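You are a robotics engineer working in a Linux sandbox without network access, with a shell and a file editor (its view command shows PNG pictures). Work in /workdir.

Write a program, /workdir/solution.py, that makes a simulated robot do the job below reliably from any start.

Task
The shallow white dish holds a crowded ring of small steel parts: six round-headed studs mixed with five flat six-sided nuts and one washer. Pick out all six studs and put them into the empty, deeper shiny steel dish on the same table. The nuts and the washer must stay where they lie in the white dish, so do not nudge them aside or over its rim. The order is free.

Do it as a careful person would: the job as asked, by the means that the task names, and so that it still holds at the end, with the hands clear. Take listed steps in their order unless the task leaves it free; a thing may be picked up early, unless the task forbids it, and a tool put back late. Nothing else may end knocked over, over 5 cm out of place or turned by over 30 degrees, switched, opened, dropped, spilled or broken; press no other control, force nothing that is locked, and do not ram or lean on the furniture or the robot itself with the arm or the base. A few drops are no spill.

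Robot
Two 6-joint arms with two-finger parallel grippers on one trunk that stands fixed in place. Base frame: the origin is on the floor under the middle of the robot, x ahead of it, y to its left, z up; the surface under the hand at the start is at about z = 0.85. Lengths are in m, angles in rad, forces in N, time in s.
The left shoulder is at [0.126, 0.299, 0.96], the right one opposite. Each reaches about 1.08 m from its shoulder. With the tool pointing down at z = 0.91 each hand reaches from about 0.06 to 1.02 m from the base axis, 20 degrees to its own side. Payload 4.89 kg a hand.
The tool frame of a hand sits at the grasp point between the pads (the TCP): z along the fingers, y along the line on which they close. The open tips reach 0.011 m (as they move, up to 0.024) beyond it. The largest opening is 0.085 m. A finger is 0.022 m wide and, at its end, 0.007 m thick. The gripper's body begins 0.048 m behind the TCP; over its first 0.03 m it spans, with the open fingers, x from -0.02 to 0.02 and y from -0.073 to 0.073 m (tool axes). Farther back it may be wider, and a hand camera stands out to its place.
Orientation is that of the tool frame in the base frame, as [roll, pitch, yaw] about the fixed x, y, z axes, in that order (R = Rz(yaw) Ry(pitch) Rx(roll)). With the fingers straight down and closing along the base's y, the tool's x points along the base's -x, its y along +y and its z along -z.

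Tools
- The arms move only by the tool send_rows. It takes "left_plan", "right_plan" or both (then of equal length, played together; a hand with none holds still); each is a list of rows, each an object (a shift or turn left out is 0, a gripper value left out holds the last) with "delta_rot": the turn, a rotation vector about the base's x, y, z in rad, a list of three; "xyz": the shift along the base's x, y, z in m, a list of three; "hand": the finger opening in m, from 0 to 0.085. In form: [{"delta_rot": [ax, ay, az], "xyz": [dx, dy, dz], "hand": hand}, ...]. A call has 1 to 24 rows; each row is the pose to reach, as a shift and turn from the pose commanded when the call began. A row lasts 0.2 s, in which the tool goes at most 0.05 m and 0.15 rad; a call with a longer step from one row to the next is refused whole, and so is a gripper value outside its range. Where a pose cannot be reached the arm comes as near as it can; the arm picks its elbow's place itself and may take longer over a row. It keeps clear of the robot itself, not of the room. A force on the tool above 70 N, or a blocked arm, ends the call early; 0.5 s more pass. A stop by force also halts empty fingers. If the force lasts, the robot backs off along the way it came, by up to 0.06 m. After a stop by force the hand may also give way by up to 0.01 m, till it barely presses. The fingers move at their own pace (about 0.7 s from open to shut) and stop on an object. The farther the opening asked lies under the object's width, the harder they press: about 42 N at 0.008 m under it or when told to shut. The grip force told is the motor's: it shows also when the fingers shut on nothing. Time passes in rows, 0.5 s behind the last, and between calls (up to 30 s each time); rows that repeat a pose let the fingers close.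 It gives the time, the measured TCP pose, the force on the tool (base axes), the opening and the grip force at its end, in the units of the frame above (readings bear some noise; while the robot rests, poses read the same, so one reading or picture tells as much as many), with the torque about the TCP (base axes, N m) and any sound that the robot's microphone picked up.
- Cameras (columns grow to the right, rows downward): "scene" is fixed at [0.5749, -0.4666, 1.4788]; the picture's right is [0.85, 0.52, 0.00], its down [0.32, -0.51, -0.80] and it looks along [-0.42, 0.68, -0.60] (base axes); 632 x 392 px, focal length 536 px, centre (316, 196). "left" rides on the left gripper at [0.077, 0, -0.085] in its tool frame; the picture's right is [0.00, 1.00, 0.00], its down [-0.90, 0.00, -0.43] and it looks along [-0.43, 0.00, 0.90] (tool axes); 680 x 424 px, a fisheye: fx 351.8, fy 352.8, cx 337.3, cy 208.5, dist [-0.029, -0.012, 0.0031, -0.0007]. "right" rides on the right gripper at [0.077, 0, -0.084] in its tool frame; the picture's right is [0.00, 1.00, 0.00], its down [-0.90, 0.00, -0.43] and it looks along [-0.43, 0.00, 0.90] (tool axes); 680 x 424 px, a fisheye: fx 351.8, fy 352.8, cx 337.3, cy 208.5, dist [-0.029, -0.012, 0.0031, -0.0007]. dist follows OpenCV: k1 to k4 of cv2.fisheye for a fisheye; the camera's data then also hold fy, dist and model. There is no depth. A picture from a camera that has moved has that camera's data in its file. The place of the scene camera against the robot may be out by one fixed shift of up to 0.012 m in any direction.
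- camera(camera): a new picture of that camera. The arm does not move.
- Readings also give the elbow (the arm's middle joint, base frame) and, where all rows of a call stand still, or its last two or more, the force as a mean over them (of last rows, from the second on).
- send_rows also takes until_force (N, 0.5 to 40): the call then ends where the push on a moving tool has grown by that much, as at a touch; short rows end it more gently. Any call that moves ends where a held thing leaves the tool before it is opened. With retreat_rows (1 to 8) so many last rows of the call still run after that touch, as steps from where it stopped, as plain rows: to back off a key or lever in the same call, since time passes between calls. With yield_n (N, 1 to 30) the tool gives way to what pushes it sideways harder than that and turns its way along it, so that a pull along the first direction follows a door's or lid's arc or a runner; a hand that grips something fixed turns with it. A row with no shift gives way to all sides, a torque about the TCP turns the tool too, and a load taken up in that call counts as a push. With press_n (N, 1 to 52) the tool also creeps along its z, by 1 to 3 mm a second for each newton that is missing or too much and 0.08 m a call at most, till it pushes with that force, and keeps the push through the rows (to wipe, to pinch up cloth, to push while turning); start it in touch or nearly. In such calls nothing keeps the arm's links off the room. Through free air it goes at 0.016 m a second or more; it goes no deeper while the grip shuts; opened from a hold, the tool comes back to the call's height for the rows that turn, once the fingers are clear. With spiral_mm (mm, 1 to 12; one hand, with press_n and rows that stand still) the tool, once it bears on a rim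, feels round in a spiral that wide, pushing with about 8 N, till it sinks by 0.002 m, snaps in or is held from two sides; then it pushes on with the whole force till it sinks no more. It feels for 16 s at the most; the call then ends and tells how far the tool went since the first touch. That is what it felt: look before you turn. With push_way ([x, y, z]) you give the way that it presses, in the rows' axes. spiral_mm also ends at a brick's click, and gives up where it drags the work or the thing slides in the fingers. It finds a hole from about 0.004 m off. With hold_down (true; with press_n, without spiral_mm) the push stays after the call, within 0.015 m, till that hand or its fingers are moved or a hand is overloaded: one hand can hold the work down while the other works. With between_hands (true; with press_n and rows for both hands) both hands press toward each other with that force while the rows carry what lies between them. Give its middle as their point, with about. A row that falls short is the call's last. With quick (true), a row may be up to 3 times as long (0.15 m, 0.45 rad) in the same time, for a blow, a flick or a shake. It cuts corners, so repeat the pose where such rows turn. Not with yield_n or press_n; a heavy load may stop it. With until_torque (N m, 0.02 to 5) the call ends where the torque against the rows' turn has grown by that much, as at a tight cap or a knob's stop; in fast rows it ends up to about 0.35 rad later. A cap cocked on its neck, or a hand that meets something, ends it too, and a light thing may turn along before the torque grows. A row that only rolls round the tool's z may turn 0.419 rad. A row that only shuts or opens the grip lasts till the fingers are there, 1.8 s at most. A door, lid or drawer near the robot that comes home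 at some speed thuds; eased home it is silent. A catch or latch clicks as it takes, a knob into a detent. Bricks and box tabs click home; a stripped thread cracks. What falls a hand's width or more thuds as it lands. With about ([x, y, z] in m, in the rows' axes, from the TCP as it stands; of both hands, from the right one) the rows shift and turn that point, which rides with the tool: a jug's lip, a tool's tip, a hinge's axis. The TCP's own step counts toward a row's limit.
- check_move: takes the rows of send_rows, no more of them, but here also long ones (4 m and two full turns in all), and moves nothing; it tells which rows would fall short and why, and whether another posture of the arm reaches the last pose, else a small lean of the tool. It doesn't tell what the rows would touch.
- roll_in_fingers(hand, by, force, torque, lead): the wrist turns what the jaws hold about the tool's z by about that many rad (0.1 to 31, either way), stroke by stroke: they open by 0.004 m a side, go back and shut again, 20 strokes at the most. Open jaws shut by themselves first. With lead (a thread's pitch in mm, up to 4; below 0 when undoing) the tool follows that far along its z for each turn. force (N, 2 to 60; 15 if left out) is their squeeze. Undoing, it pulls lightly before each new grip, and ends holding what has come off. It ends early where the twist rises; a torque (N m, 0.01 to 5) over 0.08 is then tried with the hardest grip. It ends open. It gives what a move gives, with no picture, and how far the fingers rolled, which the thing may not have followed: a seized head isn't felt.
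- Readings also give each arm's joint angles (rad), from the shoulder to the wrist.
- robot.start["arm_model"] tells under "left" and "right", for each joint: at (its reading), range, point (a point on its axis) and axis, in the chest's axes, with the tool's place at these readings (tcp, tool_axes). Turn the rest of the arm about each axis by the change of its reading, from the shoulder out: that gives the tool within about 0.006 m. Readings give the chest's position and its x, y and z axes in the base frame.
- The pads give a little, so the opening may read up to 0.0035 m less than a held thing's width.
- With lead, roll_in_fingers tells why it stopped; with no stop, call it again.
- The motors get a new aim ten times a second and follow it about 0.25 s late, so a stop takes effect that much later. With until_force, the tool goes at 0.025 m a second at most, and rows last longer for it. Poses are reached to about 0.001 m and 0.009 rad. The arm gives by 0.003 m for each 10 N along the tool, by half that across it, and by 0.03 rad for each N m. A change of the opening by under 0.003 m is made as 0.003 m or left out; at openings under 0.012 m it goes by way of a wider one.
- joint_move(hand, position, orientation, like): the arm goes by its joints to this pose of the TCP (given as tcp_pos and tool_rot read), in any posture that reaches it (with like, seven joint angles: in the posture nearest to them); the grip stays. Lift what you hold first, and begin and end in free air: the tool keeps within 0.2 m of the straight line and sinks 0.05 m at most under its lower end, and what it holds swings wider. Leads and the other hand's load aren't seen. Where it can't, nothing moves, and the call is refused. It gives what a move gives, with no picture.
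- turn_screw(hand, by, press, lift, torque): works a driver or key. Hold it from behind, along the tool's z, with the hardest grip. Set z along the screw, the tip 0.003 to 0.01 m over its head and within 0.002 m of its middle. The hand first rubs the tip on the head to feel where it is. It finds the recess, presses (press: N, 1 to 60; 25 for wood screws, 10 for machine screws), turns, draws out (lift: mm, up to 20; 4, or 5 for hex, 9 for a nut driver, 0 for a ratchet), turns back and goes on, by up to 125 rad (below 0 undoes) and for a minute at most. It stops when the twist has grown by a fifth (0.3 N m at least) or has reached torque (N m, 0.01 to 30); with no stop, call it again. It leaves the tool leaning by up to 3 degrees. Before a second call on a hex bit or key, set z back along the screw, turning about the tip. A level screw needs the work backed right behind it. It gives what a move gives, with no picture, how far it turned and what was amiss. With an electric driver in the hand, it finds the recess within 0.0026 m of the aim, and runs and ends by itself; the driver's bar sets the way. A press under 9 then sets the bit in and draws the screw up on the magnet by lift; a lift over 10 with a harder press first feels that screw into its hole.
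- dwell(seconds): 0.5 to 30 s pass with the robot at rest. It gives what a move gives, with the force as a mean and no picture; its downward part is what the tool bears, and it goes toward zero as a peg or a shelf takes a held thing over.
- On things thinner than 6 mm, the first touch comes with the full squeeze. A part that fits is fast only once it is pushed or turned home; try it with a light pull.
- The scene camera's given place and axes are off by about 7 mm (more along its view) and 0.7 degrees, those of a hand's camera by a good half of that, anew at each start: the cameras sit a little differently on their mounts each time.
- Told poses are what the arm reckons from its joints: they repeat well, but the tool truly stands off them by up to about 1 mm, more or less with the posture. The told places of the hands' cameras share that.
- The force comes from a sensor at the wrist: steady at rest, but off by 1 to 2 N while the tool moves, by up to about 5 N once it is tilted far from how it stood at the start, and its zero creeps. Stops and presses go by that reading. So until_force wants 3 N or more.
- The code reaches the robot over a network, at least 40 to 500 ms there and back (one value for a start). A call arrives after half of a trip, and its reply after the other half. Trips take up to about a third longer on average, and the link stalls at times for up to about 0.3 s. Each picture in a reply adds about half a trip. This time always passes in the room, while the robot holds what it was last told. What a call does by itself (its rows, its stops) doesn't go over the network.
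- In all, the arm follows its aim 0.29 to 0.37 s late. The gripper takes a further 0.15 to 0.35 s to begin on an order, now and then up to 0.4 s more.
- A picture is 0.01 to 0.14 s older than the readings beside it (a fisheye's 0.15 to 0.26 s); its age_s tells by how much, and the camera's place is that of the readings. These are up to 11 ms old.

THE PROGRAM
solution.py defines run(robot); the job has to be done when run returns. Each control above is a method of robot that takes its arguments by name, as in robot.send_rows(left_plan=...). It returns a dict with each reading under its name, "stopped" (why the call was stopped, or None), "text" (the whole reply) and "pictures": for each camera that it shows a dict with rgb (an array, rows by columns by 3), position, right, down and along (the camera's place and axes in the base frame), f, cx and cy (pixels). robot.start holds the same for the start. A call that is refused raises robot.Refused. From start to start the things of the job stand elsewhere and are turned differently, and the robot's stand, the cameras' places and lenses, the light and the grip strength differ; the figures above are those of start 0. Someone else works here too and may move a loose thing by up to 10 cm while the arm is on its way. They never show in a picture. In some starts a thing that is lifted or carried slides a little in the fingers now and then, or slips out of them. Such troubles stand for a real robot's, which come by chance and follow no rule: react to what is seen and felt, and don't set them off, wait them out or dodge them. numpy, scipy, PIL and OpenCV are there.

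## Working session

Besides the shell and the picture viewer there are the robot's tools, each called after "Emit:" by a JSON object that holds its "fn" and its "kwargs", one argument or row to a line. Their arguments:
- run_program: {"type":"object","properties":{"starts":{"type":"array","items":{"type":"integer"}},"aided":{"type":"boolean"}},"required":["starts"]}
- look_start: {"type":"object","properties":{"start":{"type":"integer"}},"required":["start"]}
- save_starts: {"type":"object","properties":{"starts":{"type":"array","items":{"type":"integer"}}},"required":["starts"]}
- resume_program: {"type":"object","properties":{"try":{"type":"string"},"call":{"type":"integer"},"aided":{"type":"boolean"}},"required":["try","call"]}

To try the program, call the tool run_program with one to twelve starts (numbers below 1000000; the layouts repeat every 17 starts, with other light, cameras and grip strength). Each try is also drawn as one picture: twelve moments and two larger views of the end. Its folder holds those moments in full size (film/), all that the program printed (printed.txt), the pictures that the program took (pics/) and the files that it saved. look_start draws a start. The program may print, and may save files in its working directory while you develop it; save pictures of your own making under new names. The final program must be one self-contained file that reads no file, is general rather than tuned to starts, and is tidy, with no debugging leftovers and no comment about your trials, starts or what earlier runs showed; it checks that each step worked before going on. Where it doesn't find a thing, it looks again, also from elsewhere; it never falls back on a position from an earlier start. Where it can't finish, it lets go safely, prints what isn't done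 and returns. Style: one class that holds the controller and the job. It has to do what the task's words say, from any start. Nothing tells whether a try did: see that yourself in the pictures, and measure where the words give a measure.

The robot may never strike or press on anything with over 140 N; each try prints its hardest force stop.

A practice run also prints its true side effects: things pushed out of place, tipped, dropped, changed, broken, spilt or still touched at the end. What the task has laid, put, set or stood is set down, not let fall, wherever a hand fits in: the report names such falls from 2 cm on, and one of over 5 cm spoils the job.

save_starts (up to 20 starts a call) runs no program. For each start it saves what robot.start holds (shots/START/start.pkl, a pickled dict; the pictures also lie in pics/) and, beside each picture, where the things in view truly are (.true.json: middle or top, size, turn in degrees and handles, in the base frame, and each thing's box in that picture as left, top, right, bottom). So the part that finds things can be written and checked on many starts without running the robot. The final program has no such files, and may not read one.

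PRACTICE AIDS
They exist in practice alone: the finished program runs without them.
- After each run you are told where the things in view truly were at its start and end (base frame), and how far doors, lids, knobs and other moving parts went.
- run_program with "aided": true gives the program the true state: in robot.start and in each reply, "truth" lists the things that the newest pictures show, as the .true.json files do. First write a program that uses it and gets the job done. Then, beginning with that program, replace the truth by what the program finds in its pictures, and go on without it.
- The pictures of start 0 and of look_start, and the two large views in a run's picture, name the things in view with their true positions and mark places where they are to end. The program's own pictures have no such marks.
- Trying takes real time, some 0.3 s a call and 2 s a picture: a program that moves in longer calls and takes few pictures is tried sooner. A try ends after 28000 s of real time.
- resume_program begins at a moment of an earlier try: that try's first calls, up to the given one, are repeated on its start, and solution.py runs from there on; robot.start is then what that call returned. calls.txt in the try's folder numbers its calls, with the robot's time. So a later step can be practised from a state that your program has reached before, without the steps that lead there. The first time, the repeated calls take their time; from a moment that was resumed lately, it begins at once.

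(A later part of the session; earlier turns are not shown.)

Emit:
{"fn": "run_program", "kwargs": {
  "starts": [101,102,103,104,105,106,107,108],
  "aided": true
}}

```text
start 101: the program ran to its end; ended at 251 s after 113 calls; force stops 0; side effects: none; picture: runs/008_start101/film.png
truly, at the start (base frame, m): steel stud middle [0.43, -0.096, 0.864], turned -90.0 degrees; stud dish middle [0.454, -0.494, 0.871], turned 64.0 degrees; steel stud middle [0.48, -0.067, 0.864], turned -90.0 degrees; steel stud middle [0.48, -0.009, 0.864], turned -90.0 degrees; spare stud middle [0.43, 0.02, 0.864], turned -90.0 degrees; spare stud middle [0.38, -0.009, 0.864], turned -90.0 degrees; spare stud middle [0.38, -0.067, 0.864], turned -90.0 degrees; nut middle [0.459, -0.088, 0.858], turned -90.0 degrees; nut middle [0.488, -0.038, 0.858], turned -90.0 degrees; nut middle [0.459, 0.012, 0.858], turned -90.0 degrees; nut middle [0.401, 0.012, 0.858], turned -90.0 degrees; nut middle [0.372, -0.038, 0.858], turned -90.0 degrees; washer middle [0.401, -0.088, 0.855], turned -90.0 degrees; weighing dish middle [0.43, -0.038, 0.861], turned -90.0 degrees; third chain link middle [0.824, -0.009, 0.923], turned to 44.4 degrees (shut -4.0, open 46.0); second chain link middle [0.824, -0.035, 0.933], turned to -1.7 degrees (shut -4.0, open 46.0)
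truly, at the end (base frame, m): steel stud middle [0.415, -0.038, 0.86], turned -145.0 degrees; stud dish middle [0.454, -0.494, 0.871], turned 64.0 degrees; steel stud middle [0.476, -0.042, 0.864], turned -89.0 degrees; steel stud middle [0.382, -0.034, 0.86], turned -171.0 degrees; spare stud middle [0.45, -0.066, 0.86], turned 109.0 degrees; spare stud middle [0.455, -0.216, 0.856], turned -39.0 degrees; spare stud middle [0.378, -0.23, 0.856], turned 125.0 degrees; nut middle [0.46, -0.089, 0.858], turned -89.0 degrees; nut middle [0.488, -0.038, 0.858], turned -90.0 degrees; nut middle [0.459, 0.012, 0.858], turned -90.0 degrees; nut middle [0.401, 0.012, 0.858], turned -90.0 degrees; nut middle [0.37, -0.038, 0.858], turned -87.0 degrees; washer middle [0.401, -0.088, 0.855], turned -90.0 degrees; weighing dish middle [0.43, -0.038, 0.861], turned -90.0 degrees
truly, parts that move: third chain link turns from -4 (shut) to 46 (open) degrees: 44.4 at the start, 44.4 to 44.4 on the way, 44.4 at the end; second chain link turns from -4 (shut) to 46 (open) degrees: -1.7 at the start, -1.7 to -1.7 on the way, -1.7 at the end; gauge button slides from 0 (shut) to 4 (open) mm: -0 at the start, -0 to -0 on the way, -0 at the end; left stake button slides from 0 (shut) to 4 (open) mm: -0 at the start, -0 to -0 on the way, -0 at the end; clamp switch turns from 0 (shut) to 60 (open) degrees: 0 at the start, 0 to 0 on the way, 0 at the end; first chain link turns from -4 (shut) to 46 (open) degrees: 1.5 at the start, 1.5 to 1.5 on the way, 1.5 at the end; eighth chain link turns from -4 (shut) to 46 (open) degrees: 0 at the start, 0 to 0 on the way, 0 at the end; ninth chain link turns from -4 (shut) to 46 (open) degrees: 0 at the start, 0 to 0 on the way, 0 at the end
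[78, 44, 78, 79, 79, 78]
Not done: 6 of the 6 studs not seen in the steel dish.

start 102: the program ran to its end; ended at 255 s after 113 calls; force stops 0; side effects: none; picture: runs/008_start102/film.png
truly, at the start (base frame, m): steel stud middle [0.33, 0.29, 0.864], turned -90.0 degrees; stud dish middle [0.337, 0.028, 0.871], turned -81.0 degrees; steel stud middle [0.38, 0.319, 0.864], turned -90.0 degrees; steel stud middle [0.38, 0.377, 0.864], turned -90.0 degrees; spare stud middle [0.33, 0.406, 0.864], turned -90.0 degrees; spare stud middle [0.28, 0.377, 0.864], turned -90.0 degrees; spare stud middle [0.28, 0.319, 0.864], turned -90.0 degrees; nut middle [0.359, 0.298, 0.858], turned -90.0 degrees; nut middle [0.388, 0.348, 0.858], turned -90.0 degrees; nut middle [0.359, 0.398, 0.858], turned -90.0 degrees; nut middle [0.301, 0.398, 0.858], turned -90.0 degrees; nut middle [0.272, 0.348, 0.858], turned -90.0 degrees; washer middle [0.301, 0.298, 0.855], turned -90.0 degrees; second chain link middle [0.724, 0.015, 0.933], turned to -1.7 degrees (shut -4.0, open 46.0); first chain link middle [0.724, -0.015, 0.933], turned to 1.5 degrees (shut -4.0, open 46.0); third chain link middle [0.724, 0.041, 0.923], turned to 44.4 degrees (shut -4.0, open 46.0)
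truly, at the end (base frame, m): steel stud middle [0.346, 0.361, 0.86], turned -11.0 degrees; stud dish middle [0.337, 0.028, 0.871], turned -81.0 degrees; steel stud middle [0.388, 0.326, 0.86], turned -73.0 degrees; steel stud middle [0.318, 0.273, 0.86], turned -58.0 degrees; spare stud middle [0.337, 0.19, 0.86], turned -118.0 degrees; spare stud middle [0.426, 0.196, 0.856], turned -107.0 degrees; spare stud middle [0.28, 0.319, 0.864], turned -90.0 degrees; nut middle [0.359, 0.298, 0.858], turned -90.0 degrees; nut middle [0.388, 0.348, 0.858], turned -90.0 degrees; nut middle [0.359, 0.398, 0.858], turned -90.0 degrees; nut middle [0.301, 0.398, 0.858], turned -90.0 degrees; nut middle [0.272, 0.348, 0.858], turned -90.0 degrees; washer middle [0.301, 0.298, 0.855], turned -90.0 degrees; weighing dish middle [0.33, 0.348, 0.861], turned -90.0 degrees; bezel ring middle [0.722, 0.312, 0.961], turned -90.0 degrees; fourth chain link middle [0.724, 0.051, 0.897], turned to 45.6 degrees (shut -4.0, open 46.0)
truly, parts that move: second chain link turns from -4 (shut) to 46 (open) degrees: -1.7 at the start, -1.7 to -1.7 on the way, -1.7 at the end; first chain link turns from -4 (shut) to 46 (open) degrees: 1.5 at the start, 1.5 to 1.5 on the way, 1.5 at the end; third chain link turns from -4 (shut) to 46 (open) degrees: 44.4 at the start, 44.4 to 44.4 on the way, 44.4 at the end; left stake button slides from 0 (shut) to 4 (open) mm: -0 at the start, -0 to -0 on the way, -0 at the end; fourth chain link turns from -4 (shut) to 46 (open) degrees: 45.6 at the start, 45.6 to 45.6 on the way, 45.6 at the end
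[79, 79, 79, 0, 79, 0]
Not done: 6 of the 6 studs not seen in the steel dish.

start 103: the program ran to its end; ended at 242 s after 113 calls; force stops 0; side effects: none; picture: runs/008_start103/film.png
truly, at the start (base frame, m): steel stud middle [0.463, 0.042, 0.864], turned -90.0 degrees; stud dish middle [0.445, -0.266, 0.871], turned 8.0 degrees; steel stud middle [0.513, 0.071, 0.864], turned -90.0 degrees; steel stud middle [0.513, 0.129, 0.864], turned -90.0 degrees; spare stud middle [0.463, 0.158, 0.864], turned -90.0 degrees; spare stud middle [0.413, 0.129, 0.864], turned -90.0 degrees; spare stud middle [0.413, 0.071, 0.864], turned -90.0 degrees; nut middle [0.492, 0.05, 0.858], turned -90.0 degrees; nut middle [0.521, 0.1, 0.858], turned -90.0 degrees; nut middle [0.492, 0.15, 0.858], turned -90.0 degrees; nut middle [0.434, 0.15, 0.858], turned -90.0 degrees; nut middle [0.405, 0.1, 0.858], turned -90.0 degrees; washer middle [0.434, 0.05, 0.855], turned -90.0 degrees; bezel ring middle [0.772, 0.262, 0.961], turned -90.0 degrees; weighing dish middle [0.463, 0.1, 0.861], turned -90.0 degrees; first chain link middle [0.774, -0.065, 0.933], turned to 1.5 degrees (shut -4.0, open 46.0)
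truly, at the end (base frame, m): steel stud middle [0.497, 0.087, 0.86], turned -25.0 degrees; stud dish middle [0.445, -0.266, 0.871], turned 8.0 degrees; steel stud middle [0.481, 0.135, 0.862], turned -57.0 degrees; steel stud middle [0.491, 0.103, 0.86], turned -32.0 degrees; spare stud middle [0.463, 0.104, 0.86], turned -111.0 degrees; spare stud middle [0.392, -0.063, 0.856], turned -162.0 degrees; spare stud middle [0.401, -0.165, 0.856], turned -138.0 degrees; nut middle [0.492, 0.05, 0.858], turned -90.0 degrees; nut middle [0.521, 0.1, 0.858], turned -90.0 degrees; nut middle [0.493, 0.151, 0.858], turned -91.0 degrees; nut middle [0.434, 0.15, 0.858], turned -90.0 degrees; nut middle [0.405, 0.1, 0.858], turned -90.0 degrees; washer middle [0.434, 0.05, 0.855], turned -90.0 degrees; weighing dish middle [0.463, 0.1, 0.861], turned -90.0 degrees; first chain link middle [0.774, -0.065, 0.933], turned to 1.5 degrees (shut -4.0, open 46.0); second chain link middle [0.774, -0.035, 0.933], turned to -1.7 degrees (shut -4.0, open 46.0)
truly, parts that move: first chain link turns from -4 (shut) to 46 (open) degrees: 1.5 at the start, 1.5 to 1.5 on the way, 1.5 at the end; second chain link turns from -4 (shut) to 46 (open) degrees: -1.7 at the start, -1.7 to -1.7 on the way, -1.7 at the end; third chain link turns from -4 (shut) to 46 (open) degrees: 44.4 at the start, 44.4 to 44.4 on the way, 44.4 at the end; fourth chain link turns from -4 (shut) to 46 (open) degrees: 45.6 at the start, 45.6 to 45.6 on the way, 45.6 at the end; fifth chain link turns from -4 (shut) to 46 (open) degrees: 45.6 at the start, 45.6 to 45.6 on the way, 45.6 at the end; seventh chain link turns from -4 (shut) to 46 (open) degrees: -0 at the start, -0 to -0 on the way, -0 at the end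; eleventh chain link turns from -4 (shut) to 46 (open) degrees: -0 at the start, -0 to -0 on the way, -0 at the end; tenth chain link turns from -4 (shut) to 46 (open) degrees: 0 at the start, 0 to 0 on the way, 0 at the end
[78, 58, 79, 78, 79, 79]
Not done: 6 of the 6 studs not seen in the steel dish.

start 104: the program ran to its end; ended at 239 s after 113 calls; force stops 0; side effects: none; picture: runs/008_start104/film.png
truly, at the start (base frame, m): steel stud middle [0.416, -0.008, 0.864], turned -90.0 degrees; stud dish middle [0.447, -0.496, 0.871], turned -121.0 degrees; steel stud middle [0.466, 0.021, 0.864], turned -90.0 degrees; steel stud middle [0.466, 0.079, 0.864], turned -90.0 degrees; spare stud middle [0.416, 0.108, 0.864], turned -90.0 degrees; spare stud middle [0.366, 0.079, 0.864], turned -90.0 degrees; spare stud middle [0.366, 0.021, 0.864], turned -90.0 degrees; nut middle [0.445, 0.0, 0.858], turned -90.0 degrees; nut middle [0.474, 0.05, 0.858], turned -90.0 degrees; nut middle [0.445, 0.1, 0.858], turned -90.0 degrees; nut middle [0.387, 0.1, 0.858], turned -90.0 degrees; nut middle [0.358, 0.05, 0.858], turned -90.0 degrees; washer middle [0.387, 0.0, 0.855], turned -90.0 degrees; weighing dish middle [0.416, 0.05, 0.861], turned -90.0 degrees; first chain link middle [0.774, -0.115, 0.933], turned to 1.5 degrees (shut -4.0, open 46.0); bezel ring middle [0.772, 0.212, 0.961], turned -90.0 degrees
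truly, at the end (base frame, m): steel stud middle [0.357, 0.034, 0.86], turned -82.0 degrees; stud dish middle [0.447, -0.496, 0.871], turned -121.0 degrees; steel stud middle [0.415, 0.015, 0.86], turned -97.0 degrees; steel stud middle [0.427, 0.06, 0.86], turned -43.0 degrees; spare stud middle [0.47, 0.026, 0.86], turned -98.0 degrees; spare stud middle [0.407, -0.28, 0.856], turned -146.0 degrees; spare stud middle [0.383, -0.336, 0.86], turned -172.0 degrees; nut middle [0.445, 0.0, 0.858], turned -90.0 degrees; nut middle [0.474, 0.05, 0.858], turned -90.0 degrees; nut middle [0.445, 0.1, 0.858], turned -90.0 degrees; nut middle [0.387, 0.1, 0.858], turned -90.0 degrees; nut middle [0.358, 0.05, 0.858], turned -90.0 degrees; washer middle [0.387, 0.0, 0.855], turned -90.0 degrees
truly, parts that move: first chain link turns from -4 (shut) to 46 (open) degrees: 1.5 at the start, 1.5 to 1.5 on the way, 1.5 at the end; second chain link turns from -4 (shut) to 46 (open) degrees: -1.7 at the start, -1.7 to -1.7 on the way, -1.7 at the end; third chain link turns from -4 (shut) to 46 (open) degrees: 44.4 at the start, 44.4 to 44.4 on the way, 44.4 at the end; fourth chain link turns from -4 (shut) to 46 (open) degrees: 45.6 at the start, 45.6 to 45.6 on the way, 45.6 at the end; fifth chain link turns from -4 (shut) to 46 (open) degrees: 45.6 at the start, 45.6 to 45.6 on the way, 45.6 at the end; twelfth chain link turns from -4 (shut) to 46 (open) degrees: -0 at the start, -0 to -0 on the way, -0 at the end; last chain link turns from -4 (shut) to 46 (open) degrees: -0 at the start, -0 to -0 on the way, -0 at the end; eleventh chain link turns from -4 (shut) to 46 (open) degrees: -0 at the start, -0 to -0 on the way, -0 at the end
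[79, 79, 79, 78, 79, 180]
Not done: 6 of the 6 studs not seen in the steel dish.

start 105: the program ran to its end; ended at 270 s after 115 calls; force stops 0; side effects: none; picture: runs/008_start105/film.png
truly, at the start (base frame, m): steel stud middle [0.38, -0.142, 0.864], turned -90.0 degrees; stud dish middle [0.37, -0.454, 0.871], turned -6.0 degrees; steel stud middle [0.43, -0.113, 0.864], turned -90.0 degrees; steel stud middle [0.43, -0.055, 0.864], turned -90.0 degrees; spare stud middle [0.38, -0.026, 0.864], turned -90.0 degrees; spare stud middle [0.33, -0.055, 0.864], turned -90.0 degrees; spare stud middle [0.33, -0.113, 0.864], turned -90.0 degrees; nut middle [0.409, -0.134, 0.858], turned -90.0 degrees; nut middle [0.438, -0.084, 0.858], turned -90.0 degrees; nut middle [0.409, -0.034, 0.858], turned -90.0 degrees; nut middle [0.351, -0.034, 0.858], turned -90.0 degrees; nut middle [0.322, -0.084, 0.858], turned -90.0 degrees; washer middle [0.351, -0.134, 0.855], turned -90.0 degrees; weighing dish middle [0.38, -0.084, 0.861], turned -90.0 degrees; second chain link middle [0.774, -0.035, 0.933], turned to -1.7 degrees (shut -4.0, open 46.0); third chain link middle [0.774, -0.009, 0.923], turned to 44.4 degrees (shut -4.0, open 46.0)
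truly, at the end (base frame, m): steel stud middle [0.419, -0.099, 0.86], turned -94.0 degrees; stud dish middle [0.37, -0.454, 0.871], turned -6.0 degrees; steel stud middle [0.367, -0.074, 0.86], turned -79.0 degrees; steel stud middle [0.362, -0.155, 0.86], turned -39.0 degrees; spare stud middle [0.42, -0.112, 0.86], turned -114.0 degrees; spare stud middle [0.431, -0.346, 0.86], turned -36.0 degrees; spare stud middle [0.422, -0.249, 0.856], turned -29.0 degrees; nut middle [0.409, -0.134, 0.858], turned -90.0 degrees; nut middle [0.438, -0.084, 0.858], turned -90.0 degrees; nut middle [0.409, -0.034, 0.858], turned -90.0 degrees; nut middle [0.351, -0.034, 0.858], turned -90.0 degrees; nut middle [0.322, -0.084, 0.858], turned -90.0 degrees; washer middle [0.351, -0.134, 0.855], turned -90.0 degrees; weighing dish middle [0.38, -0.084, 0.861], turned -90.0 degrees; last chain link middle [0.774, -0.245, 0.861], turned to -0.0 degrees (shut -4.0, open 46.0); twelfth chain link middle [0.774, -0.215, 0.861], turned to -0.0 degrees (shut -4.0, open 46.0)
truly, parts that move: second chain link turns from -4 (shut) to 46 (open) degrees: -1.7 at the start, -1.7 to -1.7 on the way, -1.7 at the end; third chain link turns from -4 (shut) to 46 (open) degrees: 44.4 at the start, 44.4 to 44.4 on the way, 44.4 at the end; gauge button slides from 0 (shut) to 4 (open) mm: -0 at the start, -0 to -0 on the way, -0 at the end; left stake button slides from 0 (shut) to 4 (open) mm: -0 at the start, -0 to -0 on the way, -0 at the end; clamp switch turns from 0 (shut) to 60 (open) degrees: 0 at the start, 0 to 0 on the way, 0 at the end; first chain link turns from -4 (shut) to 46 (open) degrees: 1.5 at the start, 1.5 to 1.5 on the way, 1.5 at the end; tenth chain link turns from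 -4 (shut) to 46 (open) degrees: 0 at the start, 0 to 0 on the way, 0 at the end; ninth chain link turns from -4 (shut) to 46 (open) degrees: 0 at the start, 0 to 0 on the way, 0 at the end
[78, 79, 79, 79, 180, 79]
Not done: 6 of the 6 studs not seen in the steel dish.

start 106: the program ran to its end; ended at 247 s after 113 calls; force stops 0; side effects: none; picture: runs/008_start106/film.png
truly, at the start (base frame, m): steel stud middle [0.38, 0.189, 0.864], turned -90.0 degrees; stud dish middle [0.342, 0.04, 0.871], turned -73.0 degrees; steel stud middle [0.43, 0.218, 0.864], turned -90.0 degrees; steel stud middle [0.43, 0.276, 0.864], turned -90.0 degrees; spare stud middle [0.38, 0.305, 0.864], turned -90.0 degrees; spare stud middle [0.33, 0.276, 0.864], turned -90.0 degrees; spare stud middle [0.33, 0.218, 0.864], turned -90.0 degrees; nut middle [0.409, 0.197, 0.858], turned -90.0 degrees; nut middle [0.438, 0.247, 0.858], turned -90.0 degrees; nut middle [0.409, 0.297, 0.858], turned -90.0 degrees; nut middle [0.351, 0.297, 0.858], turned -90.0 degrees; nut middle [0.322, 0.247, 0.858], turned -90.0 degrees; washer middle [0.351, 0.197, 0.855], turned -90.0 degrees; weighing dish middle [0.38, 0.247, 0.861], turned -90.0 degrees; round part middle [0.349, 0.691, 0.884], turned -150.0 degrees; round part middle [0.516, 0.691, 0.884], turned -160.0 degrees
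truly, at the end (base frame, m): steel stud middle [0.403, 0.269, 0.86], turned 81.0 degrees; stud dish middle [0.342, 0.04, 0.871], turned -73.0 degrees; steel stud middle [0.363, 0.24, 0.86], turned 173.0 degrees; steel stud middle [0.42, 0.245, 0.863], turned -49.0 degrees; spare stud middle [0.389, 0.178, 0.86], turned -113.0 degrees; spare stud middle [0.435, 0.122, 0.856], turned -111.0 degrees; spare stud middle [0.466, 0.116, 0.856], turned -5.0 degrees; nut middle [0.409, 0.197, 0.858], turned -90.0 degrees; nut middle [0.439, 0.247, 0.858], turned -90.0 degrees; nut middle [0.41, 0.298, 0.858], turned -89.0 degrees; nut middle [0.351, 0.297, 0.858], turned -90.0 degrees; nut middle [0.322, 0.247, 0.858], turned -90.0 degrees; washer middle [0.351, 0.197, 0.855], turned -90.0 degrees; weighing dish middle [0.38, 0.247, 0.861], turned -90.0 degrees; second chain link middle [0.774, -0.035, 0.933], turned to -1.7 degrees (shut -4.0, open 46.0); fourth chain link middle [0.774, 0.001, 0.897], turned to 45.6 degrees (shut -4.0, open 46.0)
truly, parts that move: fourth chain link turns from -4 (shut) to 46 (open) degrees: 45.6 at the start, 45.6 to 45.6 on the way, 45.6 at the end; third chain link turns from -4 (shut) to 46 (open) degrees: 44.4 at the start, 44.4 to 44.4 on the way, 44.4 at the end; fifth chain link turns from -4 (shut) to 46 (open) degrees: 45.6 at the start, 45.6 to 45.6 on the way, 45.6 at the end; second chain link turns from -4 (shut) to 46 (open) degrees: -1.7 at the start, -1.7 to -1.7 on the way, -1.7 at the end
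[79, 79, 56, 78, 79, 79]
Not done: 6 of the 6 studs not seen in the steel dish.

start 107: the program ran to its end; ended at 252 s after 113 calls; force stops 0; side effects: none; picture: runs/008_start107/film.png
truly, at the start (base frame, m): steel stud middle [0.38, 0.207, 0.864], turned -90.0 degrees; stud dish middle [0.445, -0.069, 0.871], turned -83.0 degrees; steel stud middle [0.43, 0.236, 0.864], turned -90.0 degrees; steel stud middle [0.43, 0.294, 0.864], turned -90.0 degrees; spare stud middle [0.38, 0.323, 0.864], turned -90.0 degrees; spare stud middle [0.33, 0.294, 0.864], turned -90.0 degrees; spare stud middle [0.33, 0.236, 0.864], turned -90.0 degrees; nut middle [0.409, 0.215, 0.858], turned -90.0 degrees; nut middle [0.438, 0.265, 0.858], turned -90.0 degrees; nut middle [0.409, 0.315, 0.858], turned -90.0 degrees; nut middle [0.351, 0.315, 0.858], turned -90.0 degrees; nut middle [0.322, 0.265, 0.858], turned -90.0 degrees; washer middle [0.351, 0.215, 0.855], turned -90.0 degrees; round part middle [0.349, 0.741, 0.884], turned -150.0 degrees; round part middle [0.516, 0.741, 0.884], turned -160.0 degrees; weighing dish middle [0.38, 0.265, 0.861], turned -90.0 degrees
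truly, at the end (base frame, m): steel stud middle [0.356, 0.281, 0.86], turned -131.0 degrees; stud dish middle [0.445, -0.069, 0.871], turned -83.0 degrees; steel stud middle [0.406, 0.252, 0.86], turned -57.0 degrees; steel stud middle [0.35, 0.26, 0.86], turned -128.0 degrees; spare stud middle [0.425, 0.232, 0.86], turned -80.0 degrees; spare stud middle [0.386, 0.061, 0.856], turned -149.0 degrees; spare stud middle [0.491, 0.134, 0.856], turned -101.0 degrees; nut middle [0.409, 0.215, 0.858], turned -90.0 degrees; nut middle [0.438, 0.265, 0.858], turned -90.0 degrees; nut middle [0.409, 0.315, 0.858], turned -90.0 degrees; nut middle [0.351, 0.315, 0.858], turned -90.0 degrees; nut middle [0.322, 0.265, 0.858], turned -90.0 degrees; washer middle [0.351, 0.215, 0.855], turned -90.0 degrees; weighing dish middle [0.38, 0.265, 0.861], turned -90.0 degrees; third chain link middle [0.774, 0.041, 0.923], turned to 44.4 degrees (shut -4.0, open 46.0); bezel ring middle [0.772, 0.312, 0.961], turned -90.0 degrees
truly, parts that move: gauge button slides from 0 (shut) to 4 (open) mm: -0 at the start, -0 to -0 on the way, -0 at the end; fourth chain link turns from -4 (shut) to 46 (open) degrees: 45.6 at the start, 45.6 to 45.6 on the way, 45.6 at the end; third chain link turns from -4 (shut) to 46 (open) degrees: 44.4 at the start, 44.4 to 44.4 on the way, 44.4 at the end; second chain link turns from -4 (shut) to 46 (open) degrees: -1.7 at the start, -1.7 to -1.7 on the way, -1.7 at the end; first chain link turns from -4 (shut) to 46 (open) degrees: 1.5 at the start, 1.5 to 1.5 on the way, 1.5 at the end
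[78, 79, 79, 78, 79, 79]
Not done: 6 of the 6 studs not seen in the steel dish.

start 108: the program ran to its end; ended at 259 s after 113 calls; force stops 0; side effects: none; picture: runs/008_start108/film.png
truly, at the start (base frame, m): steel stud middle [0.38, 0.072, 0.864], turned -90.0 degrees; stud dish middle [0.429, -0.079, 0.871], turned 8.0 degrees; steel stud middle [0.43, 0.101, 0.864], turned -90.0 degrees; steel stud middle [0.43, 0.159, 0.864], turned -90.0 degrees; spare stud middle [0.38, 0.188, 0.864], turned -90.0 degrees; spare stud middle [0.33, 0.159, 0.864], turned -90.0 degrees; spare stud middle [0.33, 0.101, 0.864], turned -90.0 degrees; nut middle [0.409, 0.08, 0.858], turned -90.0 degrees; nut middle [0.438, 0.13, 0.858], turned -90.0 degrees; nut middle [0.409, 0.18, 0.858], turned -90.0 degrees; nut middle [0.351, 0.18, 0.858], turned -90.0 degrees; nut middle [0.322, 0.13, 0.858], turned -90.0 degrees; washer middle [0.351, 0.08, 0.855], turned -90.0 degrees; bezel ring middle [0.772, 0.262, 0.961], turned -90.0 degrees; round part middle [0.516, 0.691, 0.884], turned -160.0 degrees; weighing dish middle [0.38, 0.13, 0.861], turned -90.0 degrees
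truly, at the end (base frame, m): steel stud middle [0.401, 0.151, 0.86], turned -133.0 degrees; stud dish middle [0.429, -0.079, 0.871], turned 8.0 degrees; steel stud middle [0.351, 0.136, 0.86], turned -57.0 degrees; steel stud middle [0.411, 0.099, 0.86], turned -47.0 degrees; spare stud middle [0.382, 0.123, 0.86], turned -87.0 degrees; spare stud middle [0.322, 0.025, 0.856], turned -56.0 degrees; spare stud middle [0.5, 0.028, 0.86], turned 178.0 degrees; nut middle [0.409, 0.08, 0.858], turned -90.0 degrees; nut middle [0.438, 0.13, 0.858], turned -90.0 degrees; nut middle [0.409, 0.18, 0.858], turned -90.0 degrees; nut middle [0.351, 0.18, 0.858], turned -90.0 degrees; nut middle [0.322, 0.13, 0.858], turned -90.0 degrees; washer middle [0.351, 0.08, 0.855], turned -90.0 degrees; weighing dish middle [0.38, 0.13, 0.861], turned -90.0 degrees; fifth chain link middle [0.774, -0.009, 0.872], turned to 45.6 degrees (shut -4.0, open 46.0); bezel ring middle [0.772, 0.262, 0.961], turned -90.0 degrees
truly, parts that move: third chain link turns from -4 (shut) to 46 (open) degrees: 44.4 at the start, 44.4 to 44.4 on the way, 44.4 at the end; fourth chain link turns from -4 (shut) to 46 (open) degrees: 45.6 at the start, 45.6 to 45.6 on the way, 45.6 at the end; fifth chain link turns from -4 (shut) to 46 (open) degrees: 45.6 at the start, 45.6 to 45.6 on the way, 45.6 at the end; second chain link turns from -4 (shut) to 46 (open) degrees: -1.7 at the start, -1.7 to -1.7 on the way, -1.7 at the end
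[78, 79, 79, 78, 79, 180]
Not done: 6 of the 6 studs not seen in the steel dish.
```

```bash
cd /workdir; ls; ls src tmp runs; wc -l src/*.py
```

```text
aided.py
aided2.py
pics
runs
shots
solution.py
src
start0
tmp
runs:
002_start0
003_start0
003_start2
004_start0
004_start1
004_start2
004_start3
004_start4
004_start5
005_start10
005_start11
005_start18
005_start30
005_start6
005_start7
005_start8
005_start9
006_start1
006_start10
007_start12
007_start13
007_start14
007_start15
007_start16
007_start5
008_start101
008_start102
008_start103
008_start104
008_start105
008_start106
008_start107
008_start108

src:
a_vision.py
dev.py
final.py
inject.py
scatter.py

tmp:
all_left.png
all_right.png
all_scene.png
brief.sh
c1.py
c2.py
c3.py
d.py
d2.py
d3.py
ds.py
ds2.py
ev.py
ev2.py
lib.py
m.py
rl.py
rows.pkl
sets.pkl
show.py
t.py
vis.py
z.png
z2.png
  370 src/a_vision.py
   45 src/dev.py
  799 src/final.py
   23 src/inject.py
   49 src/scatter.py
 1286 total
```

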